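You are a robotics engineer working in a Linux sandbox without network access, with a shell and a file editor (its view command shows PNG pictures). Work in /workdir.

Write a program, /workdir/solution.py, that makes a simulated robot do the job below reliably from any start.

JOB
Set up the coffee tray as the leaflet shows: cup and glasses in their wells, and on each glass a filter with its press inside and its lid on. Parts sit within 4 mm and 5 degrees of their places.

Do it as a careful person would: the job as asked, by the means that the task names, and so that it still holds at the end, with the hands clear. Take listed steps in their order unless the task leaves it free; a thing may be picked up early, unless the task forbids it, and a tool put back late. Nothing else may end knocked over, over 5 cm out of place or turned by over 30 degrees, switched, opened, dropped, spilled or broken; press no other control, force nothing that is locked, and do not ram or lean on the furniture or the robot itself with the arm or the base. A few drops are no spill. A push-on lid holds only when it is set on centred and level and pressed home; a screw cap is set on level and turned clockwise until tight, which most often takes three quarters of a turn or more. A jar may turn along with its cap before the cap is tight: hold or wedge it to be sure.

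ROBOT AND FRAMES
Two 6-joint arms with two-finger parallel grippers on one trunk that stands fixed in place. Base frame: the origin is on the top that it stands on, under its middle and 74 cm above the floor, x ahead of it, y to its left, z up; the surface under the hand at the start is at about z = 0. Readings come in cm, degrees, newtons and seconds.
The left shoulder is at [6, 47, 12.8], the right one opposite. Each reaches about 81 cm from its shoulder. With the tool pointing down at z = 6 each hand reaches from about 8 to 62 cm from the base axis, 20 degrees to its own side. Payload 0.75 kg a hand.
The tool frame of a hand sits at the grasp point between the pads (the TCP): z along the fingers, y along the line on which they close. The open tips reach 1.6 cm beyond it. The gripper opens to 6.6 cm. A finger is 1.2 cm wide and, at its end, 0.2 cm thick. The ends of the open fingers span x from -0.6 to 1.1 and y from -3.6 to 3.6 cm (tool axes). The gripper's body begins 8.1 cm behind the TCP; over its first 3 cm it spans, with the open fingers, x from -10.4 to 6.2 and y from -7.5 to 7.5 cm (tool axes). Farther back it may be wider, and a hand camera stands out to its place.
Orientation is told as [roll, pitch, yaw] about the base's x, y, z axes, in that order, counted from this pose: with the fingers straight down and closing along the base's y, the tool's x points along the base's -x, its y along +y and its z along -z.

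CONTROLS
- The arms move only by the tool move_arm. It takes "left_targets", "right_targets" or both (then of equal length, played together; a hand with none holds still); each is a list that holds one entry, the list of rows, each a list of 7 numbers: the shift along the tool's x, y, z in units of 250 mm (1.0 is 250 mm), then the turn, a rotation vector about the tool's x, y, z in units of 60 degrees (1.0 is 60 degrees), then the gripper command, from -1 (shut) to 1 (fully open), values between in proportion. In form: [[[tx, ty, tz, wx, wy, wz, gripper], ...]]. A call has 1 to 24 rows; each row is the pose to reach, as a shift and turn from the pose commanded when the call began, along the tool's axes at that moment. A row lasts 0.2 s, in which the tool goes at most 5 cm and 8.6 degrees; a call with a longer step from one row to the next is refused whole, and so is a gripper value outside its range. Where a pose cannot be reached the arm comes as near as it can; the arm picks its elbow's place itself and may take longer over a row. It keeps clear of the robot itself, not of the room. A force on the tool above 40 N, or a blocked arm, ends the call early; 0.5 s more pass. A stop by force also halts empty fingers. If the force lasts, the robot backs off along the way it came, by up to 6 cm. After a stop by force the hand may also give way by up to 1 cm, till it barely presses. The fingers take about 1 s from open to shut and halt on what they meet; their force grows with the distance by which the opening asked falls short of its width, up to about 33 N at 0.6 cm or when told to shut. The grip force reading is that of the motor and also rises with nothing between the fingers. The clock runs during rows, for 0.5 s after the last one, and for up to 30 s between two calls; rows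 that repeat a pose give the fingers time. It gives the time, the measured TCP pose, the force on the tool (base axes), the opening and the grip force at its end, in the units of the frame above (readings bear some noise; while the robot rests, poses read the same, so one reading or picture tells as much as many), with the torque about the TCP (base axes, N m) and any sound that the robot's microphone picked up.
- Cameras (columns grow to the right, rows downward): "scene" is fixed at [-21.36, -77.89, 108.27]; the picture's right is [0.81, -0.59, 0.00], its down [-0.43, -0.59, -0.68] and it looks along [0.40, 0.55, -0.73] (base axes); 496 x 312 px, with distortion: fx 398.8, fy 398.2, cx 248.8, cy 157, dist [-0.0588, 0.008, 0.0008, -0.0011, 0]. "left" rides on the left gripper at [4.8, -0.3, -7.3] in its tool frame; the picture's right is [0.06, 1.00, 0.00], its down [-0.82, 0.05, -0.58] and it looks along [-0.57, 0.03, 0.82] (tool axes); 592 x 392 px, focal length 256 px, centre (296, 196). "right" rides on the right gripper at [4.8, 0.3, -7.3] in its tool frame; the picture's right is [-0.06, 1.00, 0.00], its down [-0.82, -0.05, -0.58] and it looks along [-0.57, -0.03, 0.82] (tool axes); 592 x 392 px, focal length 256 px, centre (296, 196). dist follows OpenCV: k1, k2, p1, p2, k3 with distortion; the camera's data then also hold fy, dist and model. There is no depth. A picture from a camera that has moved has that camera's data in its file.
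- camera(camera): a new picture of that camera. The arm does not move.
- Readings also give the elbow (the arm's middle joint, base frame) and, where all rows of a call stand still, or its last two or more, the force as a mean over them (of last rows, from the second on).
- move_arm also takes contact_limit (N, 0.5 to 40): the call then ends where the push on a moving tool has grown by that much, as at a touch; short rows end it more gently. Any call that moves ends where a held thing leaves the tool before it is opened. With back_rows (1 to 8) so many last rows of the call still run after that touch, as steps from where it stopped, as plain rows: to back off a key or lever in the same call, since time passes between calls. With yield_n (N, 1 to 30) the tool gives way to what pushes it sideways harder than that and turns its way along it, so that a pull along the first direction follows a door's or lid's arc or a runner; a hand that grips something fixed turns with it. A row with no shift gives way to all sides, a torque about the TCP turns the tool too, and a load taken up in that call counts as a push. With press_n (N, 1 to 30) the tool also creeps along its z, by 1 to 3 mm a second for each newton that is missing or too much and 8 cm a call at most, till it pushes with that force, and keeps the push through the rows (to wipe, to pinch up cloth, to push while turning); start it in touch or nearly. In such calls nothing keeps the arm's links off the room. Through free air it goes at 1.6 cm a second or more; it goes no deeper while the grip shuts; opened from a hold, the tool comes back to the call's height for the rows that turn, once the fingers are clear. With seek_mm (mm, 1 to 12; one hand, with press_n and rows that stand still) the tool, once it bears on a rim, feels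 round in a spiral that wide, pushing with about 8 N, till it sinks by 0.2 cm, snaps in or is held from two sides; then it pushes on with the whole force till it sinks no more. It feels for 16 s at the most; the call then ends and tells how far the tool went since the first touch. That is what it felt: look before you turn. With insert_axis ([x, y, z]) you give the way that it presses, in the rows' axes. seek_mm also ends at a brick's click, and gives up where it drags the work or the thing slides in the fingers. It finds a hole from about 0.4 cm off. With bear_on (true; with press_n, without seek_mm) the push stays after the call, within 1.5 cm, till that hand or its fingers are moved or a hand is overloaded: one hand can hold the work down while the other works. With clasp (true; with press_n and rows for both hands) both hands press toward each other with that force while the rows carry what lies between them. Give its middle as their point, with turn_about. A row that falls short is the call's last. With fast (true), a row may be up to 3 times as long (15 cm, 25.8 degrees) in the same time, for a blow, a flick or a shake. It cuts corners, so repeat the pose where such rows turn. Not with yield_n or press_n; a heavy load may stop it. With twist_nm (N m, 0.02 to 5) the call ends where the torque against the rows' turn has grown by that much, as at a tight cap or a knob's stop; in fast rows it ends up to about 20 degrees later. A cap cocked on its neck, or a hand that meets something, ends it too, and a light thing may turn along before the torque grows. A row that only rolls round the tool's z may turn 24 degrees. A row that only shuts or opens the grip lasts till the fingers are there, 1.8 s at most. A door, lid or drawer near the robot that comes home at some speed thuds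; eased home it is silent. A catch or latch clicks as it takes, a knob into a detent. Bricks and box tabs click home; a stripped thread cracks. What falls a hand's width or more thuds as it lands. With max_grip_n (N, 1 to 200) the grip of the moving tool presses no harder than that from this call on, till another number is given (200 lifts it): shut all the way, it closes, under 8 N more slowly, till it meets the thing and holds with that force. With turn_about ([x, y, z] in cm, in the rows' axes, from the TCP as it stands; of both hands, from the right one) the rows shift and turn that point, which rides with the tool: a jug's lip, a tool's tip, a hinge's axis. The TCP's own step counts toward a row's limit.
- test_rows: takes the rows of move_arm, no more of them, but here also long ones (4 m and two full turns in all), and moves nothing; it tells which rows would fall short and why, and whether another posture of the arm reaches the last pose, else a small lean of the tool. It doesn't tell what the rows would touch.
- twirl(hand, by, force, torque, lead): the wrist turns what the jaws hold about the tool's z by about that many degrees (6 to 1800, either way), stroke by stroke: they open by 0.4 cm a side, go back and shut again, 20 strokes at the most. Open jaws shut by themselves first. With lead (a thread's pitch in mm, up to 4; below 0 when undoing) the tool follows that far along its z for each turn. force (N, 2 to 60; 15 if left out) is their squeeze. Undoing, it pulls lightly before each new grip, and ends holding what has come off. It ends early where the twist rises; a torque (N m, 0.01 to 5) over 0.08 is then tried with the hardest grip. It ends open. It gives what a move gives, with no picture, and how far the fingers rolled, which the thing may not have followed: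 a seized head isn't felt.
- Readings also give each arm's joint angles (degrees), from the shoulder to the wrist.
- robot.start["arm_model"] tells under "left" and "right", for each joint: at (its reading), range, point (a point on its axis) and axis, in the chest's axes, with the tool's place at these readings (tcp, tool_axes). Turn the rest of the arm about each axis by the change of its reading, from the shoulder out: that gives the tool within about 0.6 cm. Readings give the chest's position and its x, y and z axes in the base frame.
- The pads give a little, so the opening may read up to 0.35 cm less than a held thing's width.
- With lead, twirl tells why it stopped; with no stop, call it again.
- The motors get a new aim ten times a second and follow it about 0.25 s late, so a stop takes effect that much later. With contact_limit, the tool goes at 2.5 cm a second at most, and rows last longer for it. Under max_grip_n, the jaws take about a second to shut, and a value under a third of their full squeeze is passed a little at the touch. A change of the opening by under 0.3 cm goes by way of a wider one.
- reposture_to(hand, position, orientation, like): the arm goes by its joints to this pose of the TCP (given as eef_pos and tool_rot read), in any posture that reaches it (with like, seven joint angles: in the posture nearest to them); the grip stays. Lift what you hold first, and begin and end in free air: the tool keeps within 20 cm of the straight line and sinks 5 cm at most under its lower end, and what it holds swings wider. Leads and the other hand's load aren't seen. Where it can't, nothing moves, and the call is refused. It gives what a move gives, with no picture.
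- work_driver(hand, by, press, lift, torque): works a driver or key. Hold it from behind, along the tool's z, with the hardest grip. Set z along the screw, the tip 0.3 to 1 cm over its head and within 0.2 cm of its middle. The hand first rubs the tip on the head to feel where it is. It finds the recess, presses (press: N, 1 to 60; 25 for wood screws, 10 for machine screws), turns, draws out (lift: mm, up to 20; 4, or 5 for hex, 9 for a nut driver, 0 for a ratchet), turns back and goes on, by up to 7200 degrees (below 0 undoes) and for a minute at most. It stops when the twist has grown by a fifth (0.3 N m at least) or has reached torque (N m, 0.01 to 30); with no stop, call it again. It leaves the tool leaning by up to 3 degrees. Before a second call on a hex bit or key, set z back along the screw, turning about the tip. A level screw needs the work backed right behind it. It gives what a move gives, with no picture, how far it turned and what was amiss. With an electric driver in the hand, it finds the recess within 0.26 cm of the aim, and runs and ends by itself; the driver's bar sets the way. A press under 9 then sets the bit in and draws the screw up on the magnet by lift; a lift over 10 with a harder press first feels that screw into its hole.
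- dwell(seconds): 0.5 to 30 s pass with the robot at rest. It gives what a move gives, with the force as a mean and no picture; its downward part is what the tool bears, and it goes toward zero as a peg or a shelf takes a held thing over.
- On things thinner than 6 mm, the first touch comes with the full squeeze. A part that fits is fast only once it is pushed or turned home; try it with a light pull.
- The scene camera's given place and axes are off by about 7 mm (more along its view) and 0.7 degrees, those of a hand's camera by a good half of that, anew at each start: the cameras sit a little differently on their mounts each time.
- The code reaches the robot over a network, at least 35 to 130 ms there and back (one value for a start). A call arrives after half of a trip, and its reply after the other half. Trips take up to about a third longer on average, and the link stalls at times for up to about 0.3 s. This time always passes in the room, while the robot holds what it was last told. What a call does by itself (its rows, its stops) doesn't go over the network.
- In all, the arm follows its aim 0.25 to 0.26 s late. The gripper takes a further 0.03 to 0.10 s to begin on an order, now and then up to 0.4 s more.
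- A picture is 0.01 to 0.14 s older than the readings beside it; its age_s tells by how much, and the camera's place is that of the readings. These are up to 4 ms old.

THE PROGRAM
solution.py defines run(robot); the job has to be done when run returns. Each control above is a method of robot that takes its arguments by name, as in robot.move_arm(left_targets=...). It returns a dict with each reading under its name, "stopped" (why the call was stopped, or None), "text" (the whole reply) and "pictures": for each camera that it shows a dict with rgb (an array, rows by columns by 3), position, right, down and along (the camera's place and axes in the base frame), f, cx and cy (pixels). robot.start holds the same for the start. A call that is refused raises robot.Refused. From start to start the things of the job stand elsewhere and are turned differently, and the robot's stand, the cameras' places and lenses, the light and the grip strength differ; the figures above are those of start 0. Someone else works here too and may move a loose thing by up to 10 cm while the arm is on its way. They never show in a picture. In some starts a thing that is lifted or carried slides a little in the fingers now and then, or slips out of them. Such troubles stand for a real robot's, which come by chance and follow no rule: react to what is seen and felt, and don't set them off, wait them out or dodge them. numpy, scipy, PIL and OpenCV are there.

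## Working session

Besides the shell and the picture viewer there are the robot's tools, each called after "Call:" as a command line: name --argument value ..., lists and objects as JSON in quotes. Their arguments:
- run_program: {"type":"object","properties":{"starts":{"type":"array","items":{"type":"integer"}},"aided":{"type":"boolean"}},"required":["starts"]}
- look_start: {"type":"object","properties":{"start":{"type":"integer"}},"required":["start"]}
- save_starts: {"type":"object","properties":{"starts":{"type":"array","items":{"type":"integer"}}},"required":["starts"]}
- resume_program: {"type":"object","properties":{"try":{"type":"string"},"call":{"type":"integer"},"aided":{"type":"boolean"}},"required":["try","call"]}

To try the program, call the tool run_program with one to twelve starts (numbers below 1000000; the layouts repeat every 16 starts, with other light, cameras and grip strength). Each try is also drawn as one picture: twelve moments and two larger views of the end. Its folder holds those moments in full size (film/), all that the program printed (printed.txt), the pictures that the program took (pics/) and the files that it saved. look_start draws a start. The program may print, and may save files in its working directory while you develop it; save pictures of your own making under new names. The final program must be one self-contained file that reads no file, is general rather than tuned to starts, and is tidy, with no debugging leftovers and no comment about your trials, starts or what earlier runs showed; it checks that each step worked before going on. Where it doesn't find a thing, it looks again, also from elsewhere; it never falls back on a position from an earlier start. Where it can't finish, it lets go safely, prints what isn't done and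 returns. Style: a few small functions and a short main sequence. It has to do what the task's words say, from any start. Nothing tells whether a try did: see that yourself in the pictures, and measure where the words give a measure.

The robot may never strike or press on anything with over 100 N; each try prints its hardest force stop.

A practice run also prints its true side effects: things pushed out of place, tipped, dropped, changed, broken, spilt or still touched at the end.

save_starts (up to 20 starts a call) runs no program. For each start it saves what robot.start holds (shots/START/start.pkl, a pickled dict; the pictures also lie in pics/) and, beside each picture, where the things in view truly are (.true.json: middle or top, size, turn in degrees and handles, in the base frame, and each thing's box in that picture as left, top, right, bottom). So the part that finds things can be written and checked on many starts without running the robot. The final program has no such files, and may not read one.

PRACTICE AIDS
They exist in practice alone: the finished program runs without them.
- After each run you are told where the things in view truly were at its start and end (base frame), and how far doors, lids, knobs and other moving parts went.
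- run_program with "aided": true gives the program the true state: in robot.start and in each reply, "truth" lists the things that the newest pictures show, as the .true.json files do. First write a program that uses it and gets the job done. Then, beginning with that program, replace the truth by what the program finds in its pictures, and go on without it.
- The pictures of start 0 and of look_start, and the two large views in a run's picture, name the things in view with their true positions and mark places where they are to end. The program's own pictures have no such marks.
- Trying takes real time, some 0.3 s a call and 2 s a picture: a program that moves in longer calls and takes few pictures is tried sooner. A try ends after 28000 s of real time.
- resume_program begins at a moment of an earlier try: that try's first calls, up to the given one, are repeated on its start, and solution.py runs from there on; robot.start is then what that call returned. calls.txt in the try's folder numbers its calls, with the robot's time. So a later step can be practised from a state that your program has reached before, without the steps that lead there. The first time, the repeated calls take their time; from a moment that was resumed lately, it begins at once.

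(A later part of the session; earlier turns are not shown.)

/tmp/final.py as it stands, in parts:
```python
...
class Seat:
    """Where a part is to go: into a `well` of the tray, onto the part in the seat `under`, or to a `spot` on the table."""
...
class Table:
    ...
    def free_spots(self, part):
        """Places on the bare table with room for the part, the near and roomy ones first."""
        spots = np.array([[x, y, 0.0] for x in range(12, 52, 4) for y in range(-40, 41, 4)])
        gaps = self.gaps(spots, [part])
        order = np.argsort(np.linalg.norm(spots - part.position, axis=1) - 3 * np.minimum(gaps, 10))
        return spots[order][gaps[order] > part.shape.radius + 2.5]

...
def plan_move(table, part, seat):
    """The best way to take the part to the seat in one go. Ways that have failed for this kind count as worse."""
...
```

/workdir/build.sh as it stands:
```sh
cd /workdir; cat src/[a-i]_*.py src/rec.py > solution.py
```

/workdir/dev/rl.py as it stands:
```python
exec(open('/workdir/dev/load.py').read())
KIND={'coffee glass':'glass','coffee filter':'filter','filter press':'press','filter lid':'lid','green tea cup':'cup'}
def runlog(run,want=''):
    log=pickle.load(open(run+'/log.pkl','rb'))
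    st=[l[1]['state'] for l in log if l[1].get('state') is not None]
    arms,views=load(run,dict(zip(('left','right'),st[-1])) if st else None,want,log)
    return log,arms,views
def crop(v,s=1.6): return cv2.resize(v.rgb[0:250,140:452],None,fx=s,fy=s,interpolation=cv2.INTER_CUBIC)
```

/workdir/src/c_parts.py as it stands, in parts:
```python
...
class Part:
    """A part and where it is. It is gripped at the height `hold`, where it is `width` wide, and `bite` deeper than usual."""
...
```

```bash
cd /workdir && cat src/h_rescue.py src/i_main.py src/rec.py
```

```text
# ---------------------------------------------------------------- parts that have fallen

MOST_LEAN = 42
TILTS = {"cup": (15, 75), "glass": (12, 86), "filter": (35, 108), "press": (38, 116), "lid": (55, 135)}
#       up to the first tilt a part falls back onto its foot; at the second it lies at rest


def circle(table, place):
    """Close pictures of a place from those sides from which nothing hides it."""
    own = [part for part in table.parts if np.hypot(*(part.position - place)[:2]) < 2]

    def will_do(arm, pose):
        ray = np.linspace(place, apply(pose, arm.mount[:3, 3]), 20)[2:]
        return table.room(arm, [pose], hand_points(OPEN_GAP)) > MARGIN and table.gaps(ray, own).min() > 0.8

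    def tour(arm):
        stops = []
        for twist, lean in ((-125, 10), (-65, 12), (0, -15), (0, 12), (65, 12), (125, 10)):
            poses = [tool_pose(place, arm.bearing(place) + twist, lean) @ frame([2, 0, -distance]) for distance in (11, 15, 19, 24)]
            stops += [pose for pose in poses if will_do(arm, pose)][:1]
        return stops if len(stops) < 6 else stops[1:-1]
    arm = max(table.arms, key=lambda arm: 30 * min(len(tour(arm)), 4) - np.linalg.norm(place - arm.shoulder))
    views = []
    for pose in tour(arm):
        go(table, arm, pose)
        views.append(arm.look())
    go(table, arm, home(arm))
    return views


def rough_poses(shape, views, place):
    """For many directions of its axis, where near this place the part suits the views best: upright, and the likeliest."""
    shifts = np.mgrid[-3:3.1:0.5, -3:3.1:0.5, 0:1.7:0.8].reshape(3, -1).T
    guesses = []
    for slant in range(0, 181, 18):
        for yaw in np.linspace(0, 360, int(19 * np.sin(np.radians(slant))) + 1, endpoint=False):
            pose = frame(np.zeros(3), turn("z", yaw) @ turn("y", slant)) @ frame(-shape.height / 2 * UP)
            pose = frame(place - apply(pose, shape.hull)[:, 2].min() * UP) @ pose
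            scores = sum(shape.clearness(view, pose, 4, view.project(place + shifts) - view.project(place)) for view in views)
            guesses.append((scores.max(), frame(shifts[scores.argmax()]) @ pose))
    return [pose for _, pose in guesses[:1] + sorted(guesses[1:], key=lambda guess: -guess[0])[:9]]


def size_up(table, shape, views, place):
    """The pose of the part near this place, however it lies; None if the views show none."""
    def rests(pose):
        hull = apply(pose, shape.hull)
        on_tray = np.all(np.abs(apply(np.linalg.inv(tray_pose(table.tray)), hull)[:, :2]) < TRAY_HALF - 0.7, axis=1)
        return np.min(hull[:, 2] - 0.7 * on_tray) > -0.7 and min(hull[:, 2].min(), table.gaps(hull).min()) < 0.7
    guesses = [frame(place)] + rough_poses(shape, views, place)
    poses = [shape.fit(views, pose, [0.5, 0.5, 0.5, 10, 10], (9, 7, 5, 4, 3)) for pose in guesses]
    plainness, pose = max(((rests(pose) * shape.plainness(views, pose), pose) for pose in poses), key=lambda guess: guess[0])
    note('  size', place, plainness, pose[:3, 3], tilt(pose), pose)
    return pose if plainness > 0.42 else None


def odd_places(table, shape, views):
    """Places where the views show something of this size that is no wood and no known thing, the plainest first."""
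    xs, ys = np.arange(0, 72, 0.5), np.arange(-62, 62, 0.5)
    places = np.dstack([*np.meshgrid(xs, ys), np.zeros((len(ys), len(xs)))])
    hide(views, table.parts)
    pale = np.nan_to_num(shade_map(views, xs, ys, 2.5, lambda colour: colour[..., GREY] / 0.2 - 0.3))
    pale *= table.gaps(places.reshape(-1, 3) + 5.5 * UP, table.parts).reshape(pale.shape) > 3.8
    score = cv2.GaussianBlur(pale, (0, 0), 1.1 * shape.radius) - 1.6 * cv2.GaussianBlur(pale, (0, 0), 14)
    score /= 1 + np.sum((places[..., :2] - table.tray[:2]) ** 2, axis=2) / 40 ** 2
    peaks = (score >= cv2.dilate(score, np.ones((17, 17)))) & (score > 0.04)
    return list(places[peaks][np.argsort(-score[peaks])][:4])


def resting_pose(arm, spot, twist, lean):
    """The pose of the hand in which what it holds just touches the table at this spot."""
    hand = tool_pose(spot, arm.bearing(spot) + twist, lean)
    hull = apply(hand @ arm.held, arm.load.shape.hull)
    return frame(spot - [*hull[:, :2].mean(axis=0), hull[:, 2].min()]) @ hand


def put_down(table, arm):
    """Put what the hand holds on a free spot of the table: on its foot if the hand can turn it that far, else
    on its side and crosswise, where it can be gripped better."""
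    arm.robot.tag = 'putting ' + arm.load.kind
    pin_load(arm)
    part, upright, (rights, rests) = arm.load, upright_lean(arm.held), TILTS[arm.load.kind]
    part.position, stands = (arm.pose @ arm.held)[:3, 3], abs(upright) < MOST_LEAN + rights
    lean = np.clip(upright if stands else upright - np.sign(upright) * rests, -MOST_LEAN, MOST_LEAN)
    best = (-np.inf,)
    for spot, twist in product(table.free_spots(part), (0, 45, -45, 90, -90, 120, -120) if stands else (90, -90)):
        goal = resting_pose(arm, spot, twist, lean)
        room = table.room(arm, [goal, lifted(goal, 8)], hand_points(OPEN_GAP), [part])
        if room > best[0]:
            room = min(room, table.route(arm, arm.pose, lifted(goal, 3), outer_points(arm), [part])[1])
            best = max(best, (room, spot, twist), key=lambda way: way[0])
        if best[0] > 1.2:
            break
    note('put down', part.kind, upright, lean, best)
    go(table, arm, lifted(resting_pose(arm, *best[1:], lean), 3))
    pin_load(arm)
    goal = resting_pose(arm, *best[1:], lean)
    arm.swoop(lifted(goal, 0.8))
    arm.rise((goal - arm.pose)[2, 3], pace=0.3)
    let_go(arm)
    table.parts.remove(part)
    table.parts += [Part(part.kind, best[1])] if stands else []


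def stand_up(table, part):
    """Grip a part that leans or lies across its axis, from the side of its top, and put it down anew."""
    azimuth, ways = np.degrees(np.arctan2(part.rotation[1, 2], part.rotation[0, 2])), []
    for arm, yaw, lean in product(table.arms, azimuth + np.arange(0, 360, 15), range(-MOST_LEAN, MOST_LEAN + 1, 7)):
        twist = wrap(yaw - arm.bearing(part.position))
        held = np.linalg.inv(grasp_pose(arm, part, part.position, twist, lean)) @ part.pose
        upright = abs(upright_lean(held))
        steepest = 45 if part.width < 2 else 115 if 2 * part.shape.radius > OPEN_GAP else 180
        if abs(held[1, 2]) < 0.08 and upright < steepest:
            cost = crowding(table, arm, part, part.position, twist, lean) + (upright / 40) ** 2 + (lean / 60) ** 2 + (twist / 120) ** 2
            cost += 20 * (upright > MOST_LEAN + TILTS[part.kind][0] - 2) + table.failures.count((part.kind, arm, lean))
            ways.append((cost, arm, twist, lean))
    cost, arm, twist, lean = min(ways, key=lambda way: way[0], default=(np.inf, None, 0, 0))
    if cost == np.inf:
        raise Setback(f"the {part.kind} has fallen where it cannot be gripped")
    note('stand up', part.kind, tilt(part.pose), arm.side, twist, lean, cost)
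    table.failures.append((part.kind, arm, lean))
    pick(table, arm, part, twist, lean)
    put_down(table, arm)
    withdraw(table)


def withdraw(table):
    """Empty the hands and bring them home."""
    for arm in table.arms:
        if arm.load:
            put_down(table, arm)
        if np.linalg.norm((arm.pose - home(arm))[:3, 3]) > 4:
            arm.grip(max(arm.gap_asked, min(arm.gap + 1.0, OPEN_GAP)))
            if arm.can_reach(lifted(arm.pose, 4)):
                arm.rise(4)
            arm.gap_asked = OPEN_GAP
            go(table, arm, home(arm))


def look_over(table, place):
    """Close views of a place; where that is on the tray, they also tell where the tray is."""
    table.arms[0].robot.tag = 'circle'
    views = circle(table, place + 2.5 * UP)
    if views and np.hypot(*(place - table.tray)[:2]) < TRAY_HALF[0]:
        table.put_tray(fit_tray(views, table.tray, [1, 1, 2, 0.2])[0][:3])
    hide(views, [part for part in table.parts if np.hypot(*(part.position - place)[:2]) > 2])
    return views


def examine(table, kind, place, expected=None):
    """Look closely for a part of this kind at a place. It may have dropped into a seat, or need standing up."""
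    views = look_over(table, place)
    if not views:
        return
    if expected:
        table.parts.remove(expected)
    for seat in table.open_seats():
        position = table.place_of(seat)
        near = seat.kind == kind and np.hypot(*(position - place)[:2]) < 4
        if near and sits(kind, position, views, 0.6 if kind == "press" else 0.35):
            seat.part = Part(kind, position)
            seat.part.seat = seat
            return table.parts.append(seat.part)
    pose = size_up(table, SHAPES[kind], views, place)
    if pose is not None:
        table.parts.append(Part(kind, pose[:3, 3], pose[:3, :3] if tilt(pose) > 4 else np.eye(3)))
        if tilt(pose) > 4:
            stand_up(table, table.parts[-1])


def recover(table, shift):
    """After a setback: look the table over again, and find the parts whose turn it is, wherever they have got to."""
    withdraw(table)
    table.arms[0].robot.tag = 'again'
    views, seats = look_again(table, shift), table.open_seats()
    if not seats:
        return
    kind, cup = seats[0].kind, table.seats[0].part
    places = [table.place_of(seat) for seat in seats] + ([cup.position + 3 * UP] if cup else [])
    places += odd_places(table, SHAPES[kind], views)
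    for part in table.loose(kind):
        examine(table, kind, part.position, part)
    for place in places:
        known = [part for part in table.parts if part.kind == kind]
        if len(known) < COUNTS[kind] and all(np.hypot(*(part.position - place)[:2]) > 3 for part in known):
            examine(table, kind, place)


# ---------------------------------------------------------------- the job

def choose(table):
    """The part to move next and its seat, paired so that all of its kind get there most easily."""
    seats = table.open_seats()
    parts = table.loose(seats[0].kind)
    if len(parts) < len(seats):
        raise Setback(f"a {seats[0].kind} was not found")
    order = min(parts, parts[::-1], key=lambda order: sum(min(plan_move(table, *pair).cost, 30) for pair in zip(order, seats)))
    return order[0], seats[0]


def move_next(table):
    part, seat = choose(table)
    stop = next_stop(table, part, seat)
    plan = plan_move(table, part, stop)
    if plan.arm is None:
        raise Setback(f"the {part.kind} is out of reach")
    note(part.kind, plan.arm.side, plan.lean, plan.first_twist, plan.last_twist, plan.cost, stop.spot)
    for arm in table.arms:
        if arm is not plan.arm and np.linalg.norm((arm.pose - home(arm))[:3, 3]) > 4:
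            go(table, arm, home(arm))
    try:
        pick(table, plan.arm, part, plan.first_twist, plan.lean)
        plan.arm.robot.carrying(part)
        place(table, plan.arm, stop, plan.last_twist)
    except Setback:
        table.failures.append((part.kind, plan.arm, plan.lean))
        raise


def check_tray(table):
    """See that the cup and the lids, and so all under them, are still in their places."""
    for seat in table.seats:
        if seat.kind in ("cup", "lid"):
            views = look_over(table, table.place_of(seat))
            if views and not sits(seat.kind, table.place_of(seat), views, 1.0):
                table.doubt(seat)
                raise Setback(f"the {seat.kind} is no longer in its place")


def give_up(table):
    """Let go as safely as can be, and tell what is not done."""
    for _ in range(3 if table.leaflet is not None else 0):
        try:
            withdraw(table)
        except Setback as setback:
            print(setback)
    for arm in table.arms:
        if arm.load:
            arm.load = None
            arm.grip(OPEN_GAP)
    print("Not in place:", ", ".join(seat.kind for seat in table.seats if not seat.part) or "none, but the last check failed")


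def run(robot):
    table = Table([Arm(robot, side) for side in ("left", "right")])
    robot.table = table
    for shift in (0, 10, -10) * 5:
        try:
            if table.leaflet is None:
                first_look(table, shift)
                robot.state = [arm.errors for arm in table.arms]
            else:
                recover(table, shift)
            while table.open_seats():
                move_next(table)
            withdraw(table)
            check_tray(table)
            note('DONE')
            return print("The tray is set.")
        except Setback as setback:
            note('SETBACK', setback)
            print(setback)
    give_up(table)


import pickle, traceback
class Recorder:
    def __init__(self, robot):
        self._r = robot; self.start = robot.start; self.Refused = robot.Refused; self.log = [('start', {}, robot.start)]; self.tag = 'survey'; self.state = None
        self.truth = robot.start.get('truth'); self.drop = None; self.table = None; self.dropped = []
    def __getattr__(self, name):
        f = getattr(self._r, name)
        def call(**kw):
            if name == 'move_arm' and self.drop is not None:
                for row in list(kw.values())[0][0]:
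                    self.drop[0] -= 1
                    if -4 < self.drop[0] <= 0: row[6] = min(1, 2 * (self.drop[1] + 0.7) / 6.6 - 1)
                if self.drop[0] <= -3: self.drop = None
            o = f(**kw); t = self.table
            known = t and name == 'camera' and t.tray is not None and (t.tray.copy(), t.leaflet, [(p.kind, p.position.copy(), p.seat and t.seats.index(p.seat)) for p in t.parts])
            self.log.append((name, dict(kw, tag=self.tag, state=self.state, known=known), o)); self.truth = o.get('truth', self.truth); return o
        return call
    chance = 0.0
    def carrying(self, part):
        rng = np.random.default_rng([len(self.log), int(1000 * abs(self.start['left_eef_pos'][0]))])
        self.drop = None
        if self.dropped.count(part.kind) < 1 and rng.random() < self.chance:
            self.dropped.append(part.kind); self.drop = [int(rng.uniform(3, 20)), part.width]; note('drop', self.drop)
    def dump(self):
        pickle.dump(self.log, open('log.pkl', 'wb'))
NOTES = []
def note(*a): NOTES.append('%d ' % len(REC.log) + ' '.join(str(np.round(x, 2) if isinstance(x, (float, np.ndarray)) else x) for x in a))
body = run
def run(robot):
    global REC
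    np.set_printoptions(suppress=True, linewidth=200)
    REC = robot = Recorder(robot)
    try: body(robot)
    except Exception: note(traceback.format_exc()); print(traceback.format_exc()[-300:])
    finally: robot.dump(); open('notes.txt', 'w').write('\n'.join(NOTES))
```

```bash
cd /workdir && cat dev/t44.py; cat dev/ev.py; cat >> src/rec.py <<'EOF'
RELAY = True
plain_next_stop = next_stop
RELAYED = []
def next_stop(table, part, seat):
    if not RELAY or part.kind in RELAYED:
        return plain_next_stop(table, part, seat)
    RELAYED.append(part.kind)
    best = (np.inf, seat)
    for spot in table.free_spots(part)[::3]:
        if np.linalg.norm(spot - part.position) < 12: continue
        stop = Seat(part.kind, spot=spot)
        cost = plan_move(table, part, stop).cost + plan_move(table, Part(part.kind, spot), seat).cost + 3
        best = min(best, (cost, stop), key=lambda way: way[0])
    return best[1]
EOF
sh build.sh && python3 -c "import solution"
```

```text
# the planner on random layouts
exec(open('/workdir/dev/rl.py').read()); exec(open('/workdir/src/i_main.py').read())
note=lambda *a:None
L=pickle.load(open('dev/layouts.pkl','rb')); rb=types.SimpleNamespace(start=L[0][1])
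POS=np.array([t['centre'][:2] for T,_,_ in L.values() for t in T if t['name'] in KIND and KIND[t['name']]!='cup']); POS=np.vstack([POS,POS*[1,-1]])
CUP=np.array([t['centre'][:2] for T,_,_ in L.values() for t in T if KIND.get(t['name'])=='cup'])
def layout(seed):
    rng=np.random.default_rng(seed); t=Table([Arm(rb,s) for s in ('left','right')])
    while True:
        t.tray=np.array([rng.uniform(23,45),rng.uniform(-11,9),rng.normal(-90,9) if rng.random()<.6 else rng.uniform(-180,180)])
        t.leaflet=np.array([rng.uniform(50,61),np.clip(t.tray[1]+rng.normal(0,6),-18,10),rng.uniform(-9,9)])
        c=apply(tray_pose(t.tray),[[a*14.5,b*7,0] for a in (1,-1) for b in (1,-1)])
        if apply(np.linalg.inv(tray_pose(t.leaflet)),c)[:,0].max()<-4 and np.hypot(c[:,0],c[:,1]).min()>9: break
    def ok(p,kind,gap,ig=()):
        r=min(np.hypot(*(p-a.shoulder)[:2]) for a in t.arms)
        return 14<r<62 and p[0]>4 and abs(p[1])<52 and np.hypot(*p[:2])>11 and t.gaps(p[None]+.01*UP,ig)[0]>SHAPES[kind].radius+gap
    for kind,side in [('cup',0)]+[(k,s) for s in (1,-1) for k in ('glass','filter','press','lid')]:
        while True:
            p=np.r_[rng.choice(CUP if kind=='cup' else POS)+rng.normal(0,4,2),0]
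            if (p[1]*side>=0 or abs(p[1])<14) and ok(p,kind,2.5 if rng.random()<.3 else 3.5): t.parts.append(Part(kind,p)); break
    return t,rng,ok
if __name__=='__main__':
  for seed in (range(*map(int,sys.argv[1].split(':'))) if ':' in sys.argv[1] else map(int,sys.argv[1].split(','))):
    t,rng,ok=layout(seed); out=[]; bad=False; moved=rng.integers(12); n=0; t0=time.time(); worst=0; room=9
    while t.open_seats() and n<14:
        part,seat=choose(t)
        if n==moved:
            for _ in range(30):
                p=part.position+rng.uniform(5,10)*heading(rng.uniform(0,360))
                if ok(p,part.kind,1.5,[part]): part.position=p; break
            part,seat=choose(t)
        n+=1; stop=next_stop(t,part,seat); plan=plan_move(t,part,stop)
        if plan.arm is None: out.append('FAIL %s %s moved=%s'%(part.kind,part.position[:2],n-1==moved)); break
        if stop is not seat: out.append('relay %s %s->%s'%(part.kind,part.position[:2],stop.spot[:2]))
        worst=max(worst,plan.cost)
        part.position=t.place_of(stop)
        if stop is seat: part.seat,seat.part=seat,part
    print(seed,'ok' if not t.open_seats() else 'NO','worst %.1f'%worst,t.tray,out,'%.0fs'%(time.time()-t0),flush=True)
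"""judge aided runs from the last truth of every thing"""
import sys,glob,pickle,numpy as np
Z={'green tea cup':.8,'coffee glass':.8,'coffee filter':7.9,'filter press':10.5,'filter lid':13.05}
C={'green tea cup':3.0,'coffee glass':4.7,'coffee filter':10.8,'filter press':12.4,'filter lid':14.7}
def judge(run):
    log=pickle.load(open(run+'/log.pkl','rb')); notes=open(run+'/notes.txt').read().split('\n'); seen={}
    T=[t for l in log if l[0]=='camera' for t in l[2].get('truth',[])]
    tr=[t for t in T if t['name']=='coffee tray']
    if not tr: return 'unaided'
    tr=tr[-1]; a=np.radians(tr['yaw']); R=np.array([[np.cos(a),-np.sin(a)],[np.sin(a),np.cos(a)]]); W=[tr['centre'][:2]+R@w for w in ((8.5,1),(-8.5,1),(0,-2.8))]
    for t in T:
        if t['name'] in Z and abs(t['centre'][2]-C[t['name']])<1.2:
            d=[np.hypot(*(w-t['centre'][:2])) for w in W]; k=int(np.argmin(d))
            if d[k]<1.5: seen[k,list(Z).index(t['name'])]=(d[k],t['centre'][2]-C[t['name']],t['tilt'])
    return '%d '%len(seen)+' '.join('%s%.1f%s'%('cgfpl'[k[1]],10*v[0],'' if abs(v[1])<.16 and v[2]<2 else '(dz%.1f t%d)'%v[1:]) for k,v in sorted(seen.items()))+' | '+'; '.join(n.replace('SETBACK the','') for n in notes if 'SETBACK' in n or 'Error' in n)[:150]
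for pat in sys.argv[1:]:
    for r in sorted(glob.glob('/workdir/runs/%s_*'%pat),key=lambda r:int(r.split('start')[1])): print(r.split('start')[-1],judge(r))
```

Call:
run_program --starts '[49,50,56,53]' --aided true

```text
start 49: the program ran to its end; ended at 966 s after 671 calls; force stops 0; side effects: none; picture: runs/021_start49/film.png
truly, at the start (base frame, cm): coffee tray middle [30.9, -0.6, 0.8], turned -86.0 degrees; coffee glass middle [36.0, 23.1, 3.9], turned 163.0 degrees; coffee filter middle [14.4, 16.3, 2.9], turned -168.0 degrees; filter press middle [44.7, 25.1, 1.9], turned -176.0 degrees; filter lid middle [39.3, 39.0, 1.7], turned 112.0 degrees; coffee glass middle [46.7, -35.7, 3.9], turned 155.0 degrees; coffee filter middle [42.0, -24.3, 2.9], turned -92.0 degrees; filter press middle [45.6, 0.8, 1.9], turned 83.0 degrees; filter lid middle [22.2, -35.6, 1.7], turned -84.0 degrees; green tea cup middle [19.0, -23.7, 2.2], turned -166.0 degrees; leaflet middle [63.4, 5.2, 13.3], turned -95.0 degrees
truly, at the end (base frame, cm): coffee tray middle [30.9, -0.6, 0.8], turned -86.0 degrees; coffee glass middle [31.3, 7.9, 4.7], turned 144.0 degrees; coffee filter middle [31.4, 7.9, 10.8], turned -150.0 degrees; filter lid middle [31.4, 7.9, 14.7], turned 64.0 degrees; coffee glass middle [32.5, -9.1, 4.7], turned -162.0 degrees; coffee filter middle [32.5, -9.2, 10.8], turned -69.0 degrees; filter lid middle [32.5, -9.3, 14.7], turned -64.0 degrees; green tea cup middle [28.2, -0.7, 3.0], turned -161.0 degrees
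the press does not sit as it should
the fingers did not close on the press
the lid is not where it was
The tray is set.

start 50: the program ran to its end; ended at 2300 s after 1458 calls; force stops 0; side effects: none; picture: runs/021_start50/film.png
truly, at the start (base frame, cm): coffee tray middle [37.8, -6.0, 0.8], turned 162.0 degrees; coffee glass middle [46.2, 14.4, 3.9], turned 91.0 degrees; coffee filter middle [14.1, 3.9, 2.9], turned -8.0 degrees; filter press middle [37.2, 11.3, 1.9], turned -14.0 degrees; filter lid middle [42.4, 38.0, 1.7], turned 98.0 degrees; coffee glass middle [44.6, -26.3, 3.9], turned -174.0 degrees; coffee filter middle [30.3, -23.1, 2.9], turned -91.0 degrees; filter press middle [48.9, -38.5, 1.9], turned 144.0 degrees; filter lid middle [60.1, -26.4, 1.7], turned 167.0 degrees; green tea cup middle [24.4, -35.1, 2.2], turned 15.0 degrees; leaflet middle [67.8, 3.8, 13.3], turned -87.0 degrees
truly, at the end (base frame, cm): coffee tray middle [37.8, -6.0, 0.8], turned 162.0 degrees; coffee glass middle [29.5, -4.4, 4.7], turned 64.0 degrees; coffee filter middle [29.4, -4.4, 10.8], turned -37.0 degrees; filter press middle [31.1, -13.0, 1.4], turned -75.0 degrees; filter lid middle [42.4, 38.0, 1.7], turned 98.0 degrees; coffee glass middle [45.7, -9.6, 4.7], turned -152.0 degrees; coffee filter middle [45.7, -9.7, 10.8], turned -59.0 degrees; filter press middle [48.9, -38.5, 1.9], turned 144.0 degrees; filter lid middle [60.1, -26.4, 1.7], turned 167.0 degrees; green tea cup middle [38.8, -3.3, 3.0], turned 39.0 degrees
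the press does not sit as it should
the press slipped out of the fingers
the fingers did not close on the press
the press has fallen where it cannot be gripped
the fingers did not close on the press
the fingers did not close on the press
the press has fallen where it cannot be gripped
the fingers did not close on the press
the fingers did not get round the press
the press has fallen where it cannot be gripped
the fingers did not close on the press
the fingers did not close on the press
the press has fallen where it cannot be gripped
the fingers did not close on the press
the fingers did not get round the press
Not in place: press, press, lid, lid

start 56: the program ran to its end; ended at 691 s after 477 calls; force stops 0; side effects: none; picture: runs/021_start56/film.png
truly, at the start (base frame, cm): coffee tray middle [31.2, 4.5, 0.8], turned -96.0 degrees; coffee glass middle [51.0, 31.4, 3.9], turned 21.0 degrees; coffee filter middle [15.0, 19.8, 2.9], turned -164.0 degrees; filter press middle [36.6, 28.9, 1.9], turned 104.0 degrees; filter lid middle [11.9, 34.7, 1.7], turned -82.0 degrees; coffee glass middle [6.9, -10.6, 3.9], turned -156.0 degrees; coffee filter middle [18.6, -30.7, 2.9], turned 9.0 degrees; filter press middle [37.4, -24.7, 1.9], turned 128.0 degrees; filter lid middle [45.8, -27.2, 1.7], turned -167.0 degrees; green tea cup middle [18.7, -18.6, 2.2], turned -119.0 degrees; leaflet middle [59.3, 3.8, 13.3], turned -92.0 degrees
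truly, at the end (base frame, cm): coffee tray middle [31.2, 4.5, 0.8], turned -96.0 degrees; coffee glass middle [33.0, 12.8, 4.7], turned -27.0 degrees; coffee filter middle [33.0, 12.9, 10.8], turned -143.0 degrees; filter lid middle [33.0, 12.9, 14.7], turned -69.0 degrees; coffee glass middle [31.3, -4.0, 4.7], turned 177.0 degrees; coffee filter middle [31.3, -4.0, 10.8], turned 22.0 degrees; filter lid middle [31.3, -4.0, 14.7], turned -136.0 degrees; green tea cup middle [28.4, 4.7, 3.0], turned -93.0 degrees
The tray is set.

start 53: the program ran to its end; ended at 842 s after 560 calls; force stops 0; side effects: none; picture: runs/021_start53/film.png
truly, at the start (base frame, cm): coffee tray middle [41.2, 2.0, 0.8], turned -91.0 degrees; coffee glass middle [45.3, 24.0, 3.9], turned -45.0 degrees; coffee filter middle [22.2, 21.6, 2.9], turned 100.0 degrees; filter press middle [38.0, 40.9, 1.9], turned -17.0 degrees; filter lid middle [18.7, 34.6, 1.7], turned 52.0 degrees; coffee glass middle [17.3, -29.9, 3.9], turned 119.0 degrees; coffee filter middle [16.5, -14.9, 2.9], turned 152.0 degrees; filter press middle [53.3, 14.0, 1.9], turned -13.0 degrees; filter lid middle [44.6, -24.9, 1.7], turned 57.0 degrees; green tea cup middle [18.8, -4.2, 2.2], turned -70.0 degrees; leaflet middle [68.9, 7.8, 13.3], turned -86.0 degrees
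truly, at the end (base frame, cm): coffee tray middle [41.2, 2.0, 0.8], turned -91.0 degrees; coffee filter middle [42.4, 10.4, 10.8], turned 112.0 degrees; filter lid middle [42.4, 10.4, 14.7], turned 57.0 degrees; coffee glass middle [42.0, -6.5, 4.7], turned 107.0 degrees; coffee filter middle [42.0, -6.4, 10.8], turned 128.0 degrees; filter lid middle [42.0, -6.3, 14.7], turned 68.0 degrees; green tea cup middle [38.4, 1.9, 3.0], turned -39.0 degrees
the filter is not where it was
The tray is set.
```

```bash
cd /workdir; cat dev/nt.sh; grep -n -E "^[0-9]+ (cup|glass|filter|press|lid|SETBACK|stand|put|again)" runs/021_start49/notes.txt | cut -c1-200; echo; grep -n -E "^[0-9]+ (cup|glass|filter|press|lid|SETBACK|stand|put|again)" runs/021_start50/notes.txt | cut -c1-200; python3 dev/ev.py 021
```

```text
# nt.sh run a b [exclude]
grep -v '^ *\[' /workdir/runs/$1/notes.txt | awk -v a=$2 -v b=$3 '$1>=a && $1<=b' | grep -v "room\|support\|box${4:+\\|$4}" | sed 's/\[\[.*//; s/np.float64//g; s/  */ /g' | cut -c1-${W:-110}
17:65 cup right 0 0 0 1.21 [ 16. -12.   0.]
34:87 cup right 0 0 0 2.32 None
54:111 glass right 0 0 0 1.23 [ 28. -28.   0.]
75:137 glass right 0 0 0 1.64 None
115:175 glass left 0 0 0 1.56 None
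138:203 filter right 0 0 0 1.18 [ 24. -24.   0.]
160:231 filter right 0 0 0 1.58 None
189:261 filter left 0 0 0 1.63 None
222:294 press right 16 0 0 2.57 [ 32. -24.   0.]
242:322 SETBACK the press does not sit as it should
249:363 again [ 30.68  -0.6  274.02] [('lid', [22.0, -35.7]), ('press', [44.6, 25.1]), ('lid', [39.1, 39.1]), ('press', [32.3, -23.9])]
259:372 stand up press 26.18 left -20.73 21 0.17
267:380 SETBACK the fingers did not close on the press
274:421 again [ 30.7   -0.63 274.04] [('lid', [22.0, -35.7]), ('lid', [39.2, 39.1]), ('press', [44.6, 25.1]), ('press', [32.2, -23.9])]
293:440 press right 0 0 0 1.53 None
328:476 press left 0 0 0 1.71 None
358:507 lid right 0 0 0 0.96 [ 16. -24.   0.]
380:535 lid right 0 0 0 1.7 None
406:563 lid left 0 0 0 1.96 None
409:566 SETBACK the lid is not where it was
413:607 again [ 30.72  -0.61 273.91] [('lid', [43.3, 44.0])]
423:616 lid left 0 0 0 2.31 None

17:65 cup right 0 0 0 0.96 [ 16. -24.   0.]
34:87 cup right 0 0 0 2.75 None
59:115 glass left 0 0 0 1.48 [28. 12.  0.]
79:141 glass left 8 0 0 2.06 None
110:173 glass right 0 0 0 1.77 None
143:207 filter right 0 0 0 1.29 [ 12. -16.   0.]
164:233 filter right 0 0 0 1.73 None
196:265 filter right 8 0 0 2.11 None
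234:301 press left 0 0 0 1.67 [20.  8.  0.]
254:326 SETBACK the press does not sit as it should
261:368 again [ 37.45  -5.98 161.49] [('press', [19.9, 7.9]), ('lid', [42.5, 37.7]), ('lid', [59.3, -26.8]), ('press', [48.1, -38.7])]
280:388 press right 0 0 0 1.6 None
332:435 SETBACK the press slipped out of the fingers
338:477 again [ 37.46  -5.95 161.53] [('lid', [42.4, 37.7]), ('lid', [59.4, -26.7]), ('press', [48.1, -38.7])]
374:512 stand up press 32.7 right -170.69 -28 5.87
384:523 SETBACK the fingers did not close on the press
391:565 again [ 37.42  -5.95 161.58] [('lid', [42.4, 37.7]), ('press', [48.1, -38.7]), ('lid', [59.2, -26.7]), ('press', [30.2, -12.7])]
410:585 SETBACK the press has fallen where it cannot be gripped
415:623 again [ 37.42  -5.98 161.69] [('lid', [59.3, -26.7]), ('lid', [42.5, 37.7]), ('press', [48.1, -38.7])]
451:659 stand up press 33.85 right -20.73 -7 1.34
459:668 SETBACK the fingers did not close on the press
465:710 again [ 37.46  -5.98 161.59] [('lid', [42.4, 37.7]), ('lid', [59.4, -26.8]), ('press', [48.1, -38.7])]
501:745 stand up press 32.72 right -20.97 -7 2.2
507:752 SETBACK the fingers did not close on the press
514:794 again [ 37.43  -5.97 161.58] [('lid', [42.4, 37.7]), ('press', [48.1, -38.7]), ('lid', [59.3, -26.7]), ('press', [30.1, -12.7])]
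533:814 SETBACK the press has fallen where it cannot be gripped
538:852 again [ 37.41  -6.   161.65] [('lid', [42.5, 37.7]), ('lid', [59.3, -26.7]), ('press', [48.1, -38.7])]
574:888 stand up press 33.46 right -169.79 -21 5.16
582:897 SETBACK the fingers did not close on the press
588:939 again [ 37.43  -5.95 161.54] [('lid', [42.4, 37.7]), ('press', [48.1, -38.7]), ('lid', [59.4, -26.7])]
624:975 stand up press 32.62 right 10.78 35 4.46
634:985 SETBACK the fingers did not get round the press
641:1027 again [ 37.42  -5.95 161.54] [('lid', [42.4, 37.7]), ('press', [48.1, -38.7]), ('lid', [59.3, -26.7]), ('press', [30.2, -12.5])]
660:1047 SETBACK the press has fallen where it cannot be gripped
665:1085 again [ 37.39  -5.98 161.56] [('lid', [42.5, 37.7]), ('lid', [59.3, -26.7]), ('press', [48.1, -38.7])]
701:1121 stand up press 33.07 right -170.31 -35 6.11
709:1130 SETBACK the fingers did not close on the press
715:1172 again [ 37.45  -5.95 161.55] [('lid', [42.4, 37.7]), ('lid', [59.4, -26.7]), ('press', [48.1, -38.7])]
751:1208 stand up press 31.22 right -169.91 -21 6.25
763:1221 SETBACK the fingers did not close on the press
770:1262 again [ 37.41  -5.96 161.58] [('lid', [42.4, 37.7]), ('press', [48.1, -38.7]), ('lid', [59.3, -26.7]), ('press', [30.1, -12.7])]
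789:1282 SETBACK the press has fallen where it cannot be gripped
794:1320 again [ 37.41  -6.01 161.56] [('lid', [59.4, -26.8]), ('lid', [42.5, 37.7]), ('press', [48.1, -38.7])]
830:1356 stand up press 31.24 right -21.96 0 2.53
838:1365 SETBACK the fingers did not close on the press
844:1407 again [ 37.45  -5.96 161.51] [('lid', [42.4, 37.7]), ('press', [48.1, -38.7]), ('lid', [59.4, -26.7])]
880:1443 stand up press 32.74 right -21.26 -7 3.17
892:1455 SETBACK the fingers did not get round the press
49 9 g0.9 f1.9 p1.9 l2.9 g0.5 f1.1 p1.1 l1.1 c1.3 | 322  press does not sit as it should; 380  fingers did not close on the press; 566  lid is not where it was
50 6 g1.2 f0.8 p1.9 g1.3 f1.7 c1.4 | 326  press does not sit as it should; 435  press slipped out of the fingers; 523  fingers did not close on the press; 585  press has fallen where it c
53 9 g0.5 f1.3 p1.3 l2.2 g1.0 f1.0 p0.9 l1.0 c1.5 | 233  filter is not where it was
56 9 g0.6 f0.6 p1.6 l0.6 g1.0 f1.0 p1.0 l1.0 c0.9 | 
```

```bash
cd /workdir && W=150 sh dev/nt.sh 021_start49 290 385; echo; W=150 sh dev/nt.sh 021_start50 300 530; cat dev/pv.py dev/tr.py
```

```text
290 held [-0. 0. 0. 0.02 0.01 -0. ] 0.97 5.08
290 down [ 0.03 -0.03 0.02] 0.11
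294 sits filter [ 0.01 0.06 -0.04] 0.48 0.94
294 press right 16 0 0 2.57 [ 32. -24. 0.]
301 pin press [-0.01 -0.01 -0.04] 0.67
301 over 0 [0.3 0.06 0.55]
303 pin press [0.01 0.03 0.06] 0.69
303 over 1 [0.02 0.02 0.08]
305 pin press [-0.02 -0.01 -0.08] 0.68
305 miss [ 0.12 0.12 -0.14]
308 held [ 0.1 0.01 0.13 0.01 -0.83 -0. ] 0.69 1.04
311 held [ 0.01 -0. -0.01 -0.09 -0.31 -0. ] 0.77 1.04
314 held [-0.01 -0. 0.01 -0. -0.08 -0. ] 0.72 1.04
316 held [-0.01 -0. 0.02 -0.05 -0.41 0. ] 0.76 1.04
316 refine [0. 0. 0.] 0 0
316 over 0 [-0.02 -0.01 0. ]
318 held [-0. -0. 0.02 -0.05 -0.3 -0. ] 0.75 1.04
318 down [0.08 0.1 0.08] 1.07
322 sits press [-0.11 -0.15 -0.03] 0.11 0.19
322 SETBACK the press does not sit as it should
363 again [ 30.68 -0.6 274.02] [('lid', [22.0, -35.7]), ('press', [44.6, 25.1]), ('lid', [39.1, 39.1]), ('press', [32.3, -23.9])]
372 size [44.56 25.09 0. ] 0.77 [44.43 25.17 0.77] 26.18 
372 stand up press 26.18 left -20.73 21 0.17
375 pin press [ 0.07 -0.04 0.09] 0.48
375 over 0 [ 0.38 -0.32 0.46]
377 pin press [-0.02 -0.02 0. ] 0.49
377 over 1 [-0.06 -0. -0.05]
379 pin press [0.07 0.02 0.07] 0.42
379 miss [-0.03 -0.08 0.05]
380 SETBACK the fingers did not close on the press

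301 sits filter [-0.03 0.03 -0.18] 1.03 0.93
301 press left 0 0 0 1.67 [20. 8. 0.]
306 pin press [-0.01 0. 0.01] 0.7
306 over 0 [ 0.56 -0.24 0.22]
308 pin press [ 0.03 0.02 -0. ] 0.77
308 over 1 [-0.1 -0.06 0.08]
310 pin press [-0.01 -0. -0.01] 0.8
310 miss [-0.23 -0.03 0.03]
313 held [ 0.05 0.05 0.02 -0.23 -0.36 0. ] 0.77 1.06
315 held [ 0.01 -0.01 -0. -0.27 -1.03 0. ] 0.79 1.06
318 held [-0.01 -0.01 0.06 -0.16 -0.63 0. ] 0.76 1.06
320 held [-0.01 -0.01 0.04 -0.06 -0.28 -0. ] 0.77 1.06
320 refine [0. 0. 0.] 0 0
320 over 0 [-0.03 0.07 0.22]
322 held [ 0. -0. -0.02 0.02 0.04 -0. ] 0.76 1.06
322 down [-0.08 -0.02 0. ] 0.28
326 sits press [-0.13 0. -0.02] 0.07 0.16
326 SETBACK the press does not sit as it should
368 again [ 37.45 -5.98 161.49] [('press', [19.9, 7.9]), ('lid', [42.5, 37.7]), ('lid', [59.3, -26.8]), ('press', [48.1, -38.7])]
379 size [19.85 7.95 0. ] 0.86 [19.85 7.95 0.16] 0.19 
388 size [ 48.07 -38.67 0. ] 0.89 [ 47.98 -38.67 0.3 ] 0.68 
388 press right 0 0 0 1.6 None
393 pin press [-0.01 0. -0.07] 0.73
393 over 0 [0.25 0.29 0.17]
395 pin press [-0.03 0.02 0. ] 0.76
395 over 1 [-0.04 0.02 0.27]
397 pin press [ 0.02 -0.02 0.02] 0.78
397 miss [-0.05 0.09 0.16]
400 held [ 0.03 -0.04 0.12 0.13 -1.31 -0. ] 0.77 1.03
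402 held [-0.06 0.01 0.1 0.19 0.37 0. ] 0.71 1.03
402 pin filter [-0.03 -0.13 0.04] 0.94
405 held [-0. -0. 0.03 0.04 -0.2 0. ] 0.52 1.03
407 held [ 0.03 -0.01 0. -0.08 -0.38 0. ] 0.44 1.03
407 refine [-0.1 0.02 0.02] 35 57
407 over 0 [-0.08 -0.03 0.1 ]
409 held [-0.05 0.01 0.07 0.01 0.16 -0. ] 0.44 1.03
409 refine [-0.03 0. 0.02] 31 60
409 over 1 [ 0.16 -0.1 -0.01]
411 held [ 0. 0.01 0.06 0.08 -0.74 0. ] 0.49 1.03
411 refine [-0.1 0.03 0.02] 31 58
411 over 2 [-0.07 0.02 0.65]
413 held [-0.01 0.01 -0. 0.04 0.04 0. ] 0.46 1.03
413 refine [-0.04 0.02 0.01] 28 62
413 over 3 [0.02 0.08 0.14]
415 held [ 0. 0.01 0.02 0.04 -0.28 -0. ] 0.42 1.03
415 refine [-0.08 0.04 0.03] 39 64
415 over 4 [ 0.12 0.06 -0.15]
417 held [ 0. 0. 0. 0. 0. -0.] 0.25 1.03
417 refine [-0.09 0.01 0. ] 28 55
417 over 5 [-0.05 -0.04 -0.06]
419 held [ 0. -0. 0. -0. 0. 0.] 0.03 1.03
419 down [0. 0.16 0.3 ] 0.25
421 held [ 0.05 -0.02 -0.06 -0.09 -0.33 -0. ] 0.53 1.03
423 held [ 0.01 0. -0.07 0.03 0.47 -0. ] 0.66 1.03
423 pin filter [-0.09 -0.03 0.01] 0.95
426 held [ 0.03 0. -0.13 0.06 -1.57 0. ] 0.52 1.03
428 held [-0. 0. 0. -0. -0. -0.] 0.0 1.03
428 refine [-0.08 0.04 0.02] 29 48
428 over 0 [-0.05 -0.02 -0.52]
430 held [ 0. -0. 0. 0. 0. 0.] 0.25 1.03
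430 refine [-0.09 0.02 0.02] 34 61
430 over 1 [ 0.02 0.07 -0.01]
432 held [ 0. 0. 0. -0. 0. -0.] 0.17 1.03
432 refine [-0.13 0.01 0.02] 35 61
432 over 2 [-0.05 0.15 0.49]
434 held [ 0. 0. 0. -0. -0. 0.] 0.12 1.03
434 refine [-0.07 -0.02 0.01] 36 52
434 over 3 [ 0.04 -0.07 -0.2 ]
435 SETBACK the press slipped out of the fingers
477 again [ 37.46 -5.95 161.53] [('lid', [42.4, 37.7]), ('lid', [59.4, -26.7]), ('press', [48.1, -38.7])]
486 size [ 48.08 -38.69 0. ] 0.88 [ 47.97 -38.67 0.34] 0.96 
495 sits press [0. 0. 0.] 0.0 0.0
495 size [29.09 -4.21 10.5 ] 0.37 [28.77 -4.78 14.32] 167.35 
503 sits press [ 0.12 -0.15 -0.03] 0.15 0.01
503 size [45.21 -9.59 10.5 ] 0.23 [46.27 -9.6 13.61] 33.58 
512 size [38.35 -3.3 3.8 ] 0.55 [38.2 -3.44 5.37] 32.7 
512 stand up press 32.7 right -170.69 -28 5.87
516 pin press [0.31 0.29 0.32] 0.47
516 over 0 [-0.07 -0.47 -0.03]
518 pin press [-0.03 0.03 0.15] 0.62
518 over 1 [ 0.05 0.14 -0.18]
520 pin press [-0.02 -0.01 0.1 ] 0.67
520 over 2 [-0.02 0.13 -0.11]
522 pin press [-0.04 -0.09 0.07] 0.63
522 miss [-0.06 0.3 -0.15]
523 SETBACK the fingers did not close on the press
# pv.py run call[,call..] kind [half]: close-ups of the camera calls just before these note numbers, aimed at the nearest true part, with believed outline
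exec(open('/workdir/dev/rl.py').read())
note=lambda *a:None
run='/workdir/runs/'+sys.argv[1]; log=pickle.load(open(run+'/log.pkl','rb')); st=[l[1]['state'] for l in log if l[1].get('state') is not None][-1]
calls=[int(c)-1 for c in sys.argv[2].split(',')]; kind=sys.argv[3]; ims=[]
for c in calls:
    assert log[c][0]=='camera',c
    m=max(i for i in range(c) if log[i][0]=='move_arm')
    arms,(v,)=load(None,dict(zip(('left','right'),st)),'',[log[0],log[m],log[c]])
    tool=v.tool()[:3,3]; T=sorted([t for t in v.truth if KIND.get(t['name'])==kind],key=lambda t:np.linalg.norm(t['centre']-tool))
    P=sorted([p for k,p,s in log[c][1]['known'][2] if k==kind],key=lambda p:np.linalg.norm(p-tool)); im=v.rgb.copy()
    print(c+1,v.tag,'tool',tool,v.arm.polar(v.tool())[3:],'believed',P[:1],'true',[(t['centre'],t['tilt']) for t in T[:1]])
    if P:
        for x,y in v.project(placed(SHAPES[kind].outline(v.camera(),frame(P[0])),frame(P[0]))[:,:3]): cv2.circle(im,(int(x*8),int(y*8)),6,(255,0,255),-1,cv2.LINE_AA,3)
    h=int(sys.argv[4]) if len(sys.argv)>4 else 0
    if h and P:
        x,y=v.project(P[0]+UP*SHAPES[kind].height/2); im=cv2.resize(cv2.getRectSubPix(im,(2*h,2*h),(float(x),float(y))),(330,330),interpolation=cv2.INTER_CUBIC)
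    ims.append(im)
show(ims,4 if len(sys.argv)>4 else 2)
exec(open('/workdir/dev/rl.py').read())
def trace_run(run,a,b,name):
    log=pickle.load(open(run+'/log.pkl','rb'))
    for i,(n,kw,o) in list(enumerate(log))[a:b]:
        if n=='move_arm':
            s='left' if 'left_targets' in kw else 'right'; r=np.array(kw[s+'_targets'][0])
            print(i,'%.1f'%o['time'],s[0],len(r),'cmd',r[-1,:3]*25,'tcp',np.array(o[s+'_eef_pos']),'gap',o[s+'_finger_gap'],'grip',o[s+'_grasp_force'],'F',o[s+'_force'],o['stopped'] or '',[(k,v) for k,v in o.items() if 'sound' in k or 'out of' in k] or '')
        else: print(i,kw['tag'],[(t['centre'],t['tilt'],t['foot_top_z'][0]) for t in o['truth'] if name in t['name']])
if __name__=='__main__': trace_run('runs/'+sys.argv[1],int(sys.argv[2]),int(sys.argv[3]),sys.argv[4])
```

```bash
cd /workdir && python3 dev/tr.py 021_start50 396 438 press | cut -c1-230; python3 dev/pv.py 021_start50 405,407,415,417,419,421,428,432 press 110
```

```text
396 around press [([20.2, 7.9, 1.9], 0, 0.0), ([48.9, -38.5, 1.9], 0, 0.0)]
397 567.5 r 3 cmd [-0.  0.  0.] tcp [ 19.76   9.82   3.83] gap 1.03 grip 32.9 F [2.0, 5.8, 6.3]  
398 569.2 r 6 cmd [-0.31 -0.28 -4.48] tcp [ 19.7    9.54   6.65] gap 1.03 grip 33.0 F [-0.3, -3.7, -4.2]  
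399 lifted press [([20.1, 7.5, 4.7], 1, 2.8), ([48.9, -38.5, 1.9], 0, 0.0)]
400 573.2 r 16 cmd [ 12.42 -20.7  -16.23] tcp [36.49 -7.04 23.39] gap 1.03 grip 32.6 F [5.3, 9.5, 0.8]  
401 peek press [([36.3, -8.8, 21.4], 2, 19.4), ([48.9, -38.5, 1.9], 0, 0.0)]
402 574.9 r 5 cmd [-0.65  8.26  2.54] tcp [29.55 -2.81 20.48] gap 1.03 grip 33.3 F [5.7, 11.6, 2.8]  
403 577.5 r 10 cmd [-0.04  0.16  1.5 ] tcp [29.5  -2.86 19.87] gap 1.03 grip 33.4 F [2.1, 4.1, 2.3]  
404 peek press [([29.5, -4.7, 17.8], 1, 16.0), ([48.9, -38.5, 1.9], 0, 0.0)]
405 580.2 r 10 cmd [-0.07  0.13  1.92] tcp [29.41 -2.74 18.08] gap 1.03 grip 33.0 F [1.6, 4.0, 2.7]  
406 over press [([29.4, -4.6, 16.1], 1, 14.1), ([48.9, -38.5, 1.9], 0, 0.0)]
407 582.9 r 10 cmd [-0.05 -0.03  0.07] tcp [29.74 -2.73 17.89] gap 1.03 grip 33.0 F [2.6, 4.3, 2.5]  
408 over press [([29.7, -4.6, 15.9], 1, 14.0), ([48.9, -38.5, 1.9], 0, 0.0)]
409 585.5 r 10 cmd [-0.01  0.11 -0.02] tcp [29.41 -2.65 18.47] gap 1.03 grip 33.4 F [0.8, 0.4, 2.9]  
410 over press [([29.4, -4.5, 16.5], 1, 14.6), ([48.9, -38.5, 1.9], 0, 0.0)]
411 588.2 r 10 cmd [-0.04 -0.02  0.41] tcp [29.63 -2.55 17.94] gap 1.03 grip 32.9 F [0.9, 2.0, 2.3]  
412 over press [([29.6, -4.4, 16.0], 2, 14.0), ([48.9, -38.5, 1.9], 0, 0.0)]
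413 591.0 r 10 cmd [ 0.04 -0.    0.09] tcp [29.68 -2.54 17.67] gap 1.03 grip 33.2 F [1.1, 3.0, 1.5]  
414 over press [([29.7, -4.4, 15.7], 2, 13.7), ([48.9, -38.5, 1.9], 0, 0.0)]
415 593.7 r 10 cmd [ 0.04  0.05 -0.09] tcp [29.53 -2.62 17.71] gap 1.03 grip 33.2 F [1.7, 3.8, 2.1]  
416 over press [([29.5, -4.5, 15.7], 2, 13.7), ([48.9, -38.5, 1.9], 0, 0.0)]
417 597.1 r 13 cmd [ 0.09  0.25  3.73] tcp [29.53 -2.46 14.36] gap 1.03 grip 32.9 F [3.7, 7.0, 9.1]  
418 down press [([29.6, -4.3, 12.4], 1, 10.5), ([48.9, -38.5, 1.9], 0, 0.0)]
419 599.4 r 8 cmd [-0.2  -0.4  -6.19] tcp [29.5  -2.59 20.18] gap 1.03 grip 33.0 F [-4.2, -8.6, -3.7]  
420 lifted press [([29.5, -4.5, 18.2], 1, 16.3), ([48.9, -38.5, 1.9], 0, 0.0)]
421 601.2 r 5 cmd [ 0.93 -8.49 -2.63] tcp [36.17 -7.14 23.17] gap 1.03 grip 32.3 F [-3.8, -5.7, -3.0]  
422 peek press [([36.0, -8.9, 21.2], 2, 19.3), ([48.9, -38.5, 1.9], 0, 0.0)]
423 602.9 r 5 cmd [-1.    8.07  2.36] tcp [30.06 -2.59 19.44] gap 1.03 grip 33.2 F [6.1, 12.3, 2.5]  
424 605.5 r 10 cmd [ 0.33  0.51  0.52] tcp [29.42 -2.79 20.14] gap 1.03 grip 32.8 F [1.2, 3.2, 2.2]  
425 peek press [([29.4, -4.6, 17.9], 1, 16.0), ([48.9, -38.5, 1.9], 0, 0.0)]
426 608.2 r 10 cmd [-0.1   0.09  2.16] tcp [29.44 -2.62 17.55] gap 1.03 grip 33.1 F [2.4, 5.0, 2.0]  
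427 over press [([29.4, -4.5, 14.7], 2, 12.8), ([48.9, -38.5, 1.9], 0, 0.0)]
428 611.0 r 10 cmd [-0.01 -0.04 -0.32] tcp [29.48 -2.53 18.07] gap 1.03 grip 32.9 F [1.5, 3.8, 1.5]  
429 over press [([29.5, -4.4, 15.2], 1, 13.3), ([48.9, -38.5, 1.9], 0, 0.0)]
430 613.7 r 10 cmd [ 0.05 -0.01 -0.01] tcp [29.36 -2.48 18.57] gap 1.03 grip 32.7 F [0.4, 1.0, 3.0]  
431 over press [([29.4, -4.3, 15.7], 1, 13.8), ([48.9, -38.5, 1.9], 0, 0.0)]
432 616.6 r 10 cmd [ 0.05 -0.05  0.31] tcp [29.55 -2.71 17.8 ] gap 1.03 grip 32.2 F [1.2, 4.2, 3.1]  
433 over press [([29.5, -4.6, 15.0], 2, 13.1), ([48.9, -38.5, 1.9], 0, 0.0)]
434 618.6 r 10 cmd [-0.01  0.03 -0.13] tcp [30.22 -4.37 20.12] gap 0.0 grip 25.6 F [-2.3, -4.7, -2.6] stopped in row 7 (right hand): the held thing left the tool; the commanded pose is now the measured one 
435 620.0 r 3 cmd [-0.  0.  0.] tcp [30.22 -4.41 20.13] gap 0.99 grip 0.0 F [-2.8, -2.8, -1.7]  
436 621.7 r 6 cmd [ 0.05 -0.2  -4.  ] tcp [30.23 -4.52 24.43] gap 0.99 grip 0.1 F [-4.7, -9.1, -5.2]  
437 625.8 r 17 cmd [ 36.98 -20.67  -2.53] tcp [ 32.06 -46.74  28.43] gap 6.61 grip 0.0 F [4.2, -1.0, 2.3]  
405 peek press tool [29.14 -4.1  20.07] [-0.14  0.54] believed [array([29.05, -4.35, 10.54])] true [([29.5, -4.7, 17.8], 1)]
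407 over press tool [29.04 -3.94 18.29] [ 0.09 -0.91] believed [array([29.05, -4.35, 10.54])] true [([29.4, -4.6, 16.1], 1)]
415 over press tool [29.33 -3.75 17.9 ] [ 0.06 -1.67] believed [array([29.01, -4.34, 10.55])] true [([29.7, -4.4, 15.7], 2)]
417 over press tool [29.17 -3.84 17.95] [-0.08 -2.43] believed [array([28.96, -4.31, 10.57])] true [([29.5, -4.5, 15.7], 2)]
419 down press tool [29.21 -3.66 14.62] [-0.2  -1.86] believed [array([28.95, -4.35, 10.54])] true [([29.6, -4.3, 12.4], 1)]
421 lifted press tool [29.13 -3.83 20.44] [-0.08 -2.09] believed [array([28.95, -4.35, 10.54])] true [([29.5, -4.5, 18.2], 1)]
428 over press tool [29.09 -3.81 17.76] [-0.31 -3.85] believed [array([28.96, -4.38, 10.55])] true [([29.4, -4.5, 14.7], 2)]
432 over press tool [29.   -3.71 18.79] [-0.16 -3.01] believed [array([28.87, -4.37, 10.57])] true [([29.4, -4.3, 15.7], 1)]
```

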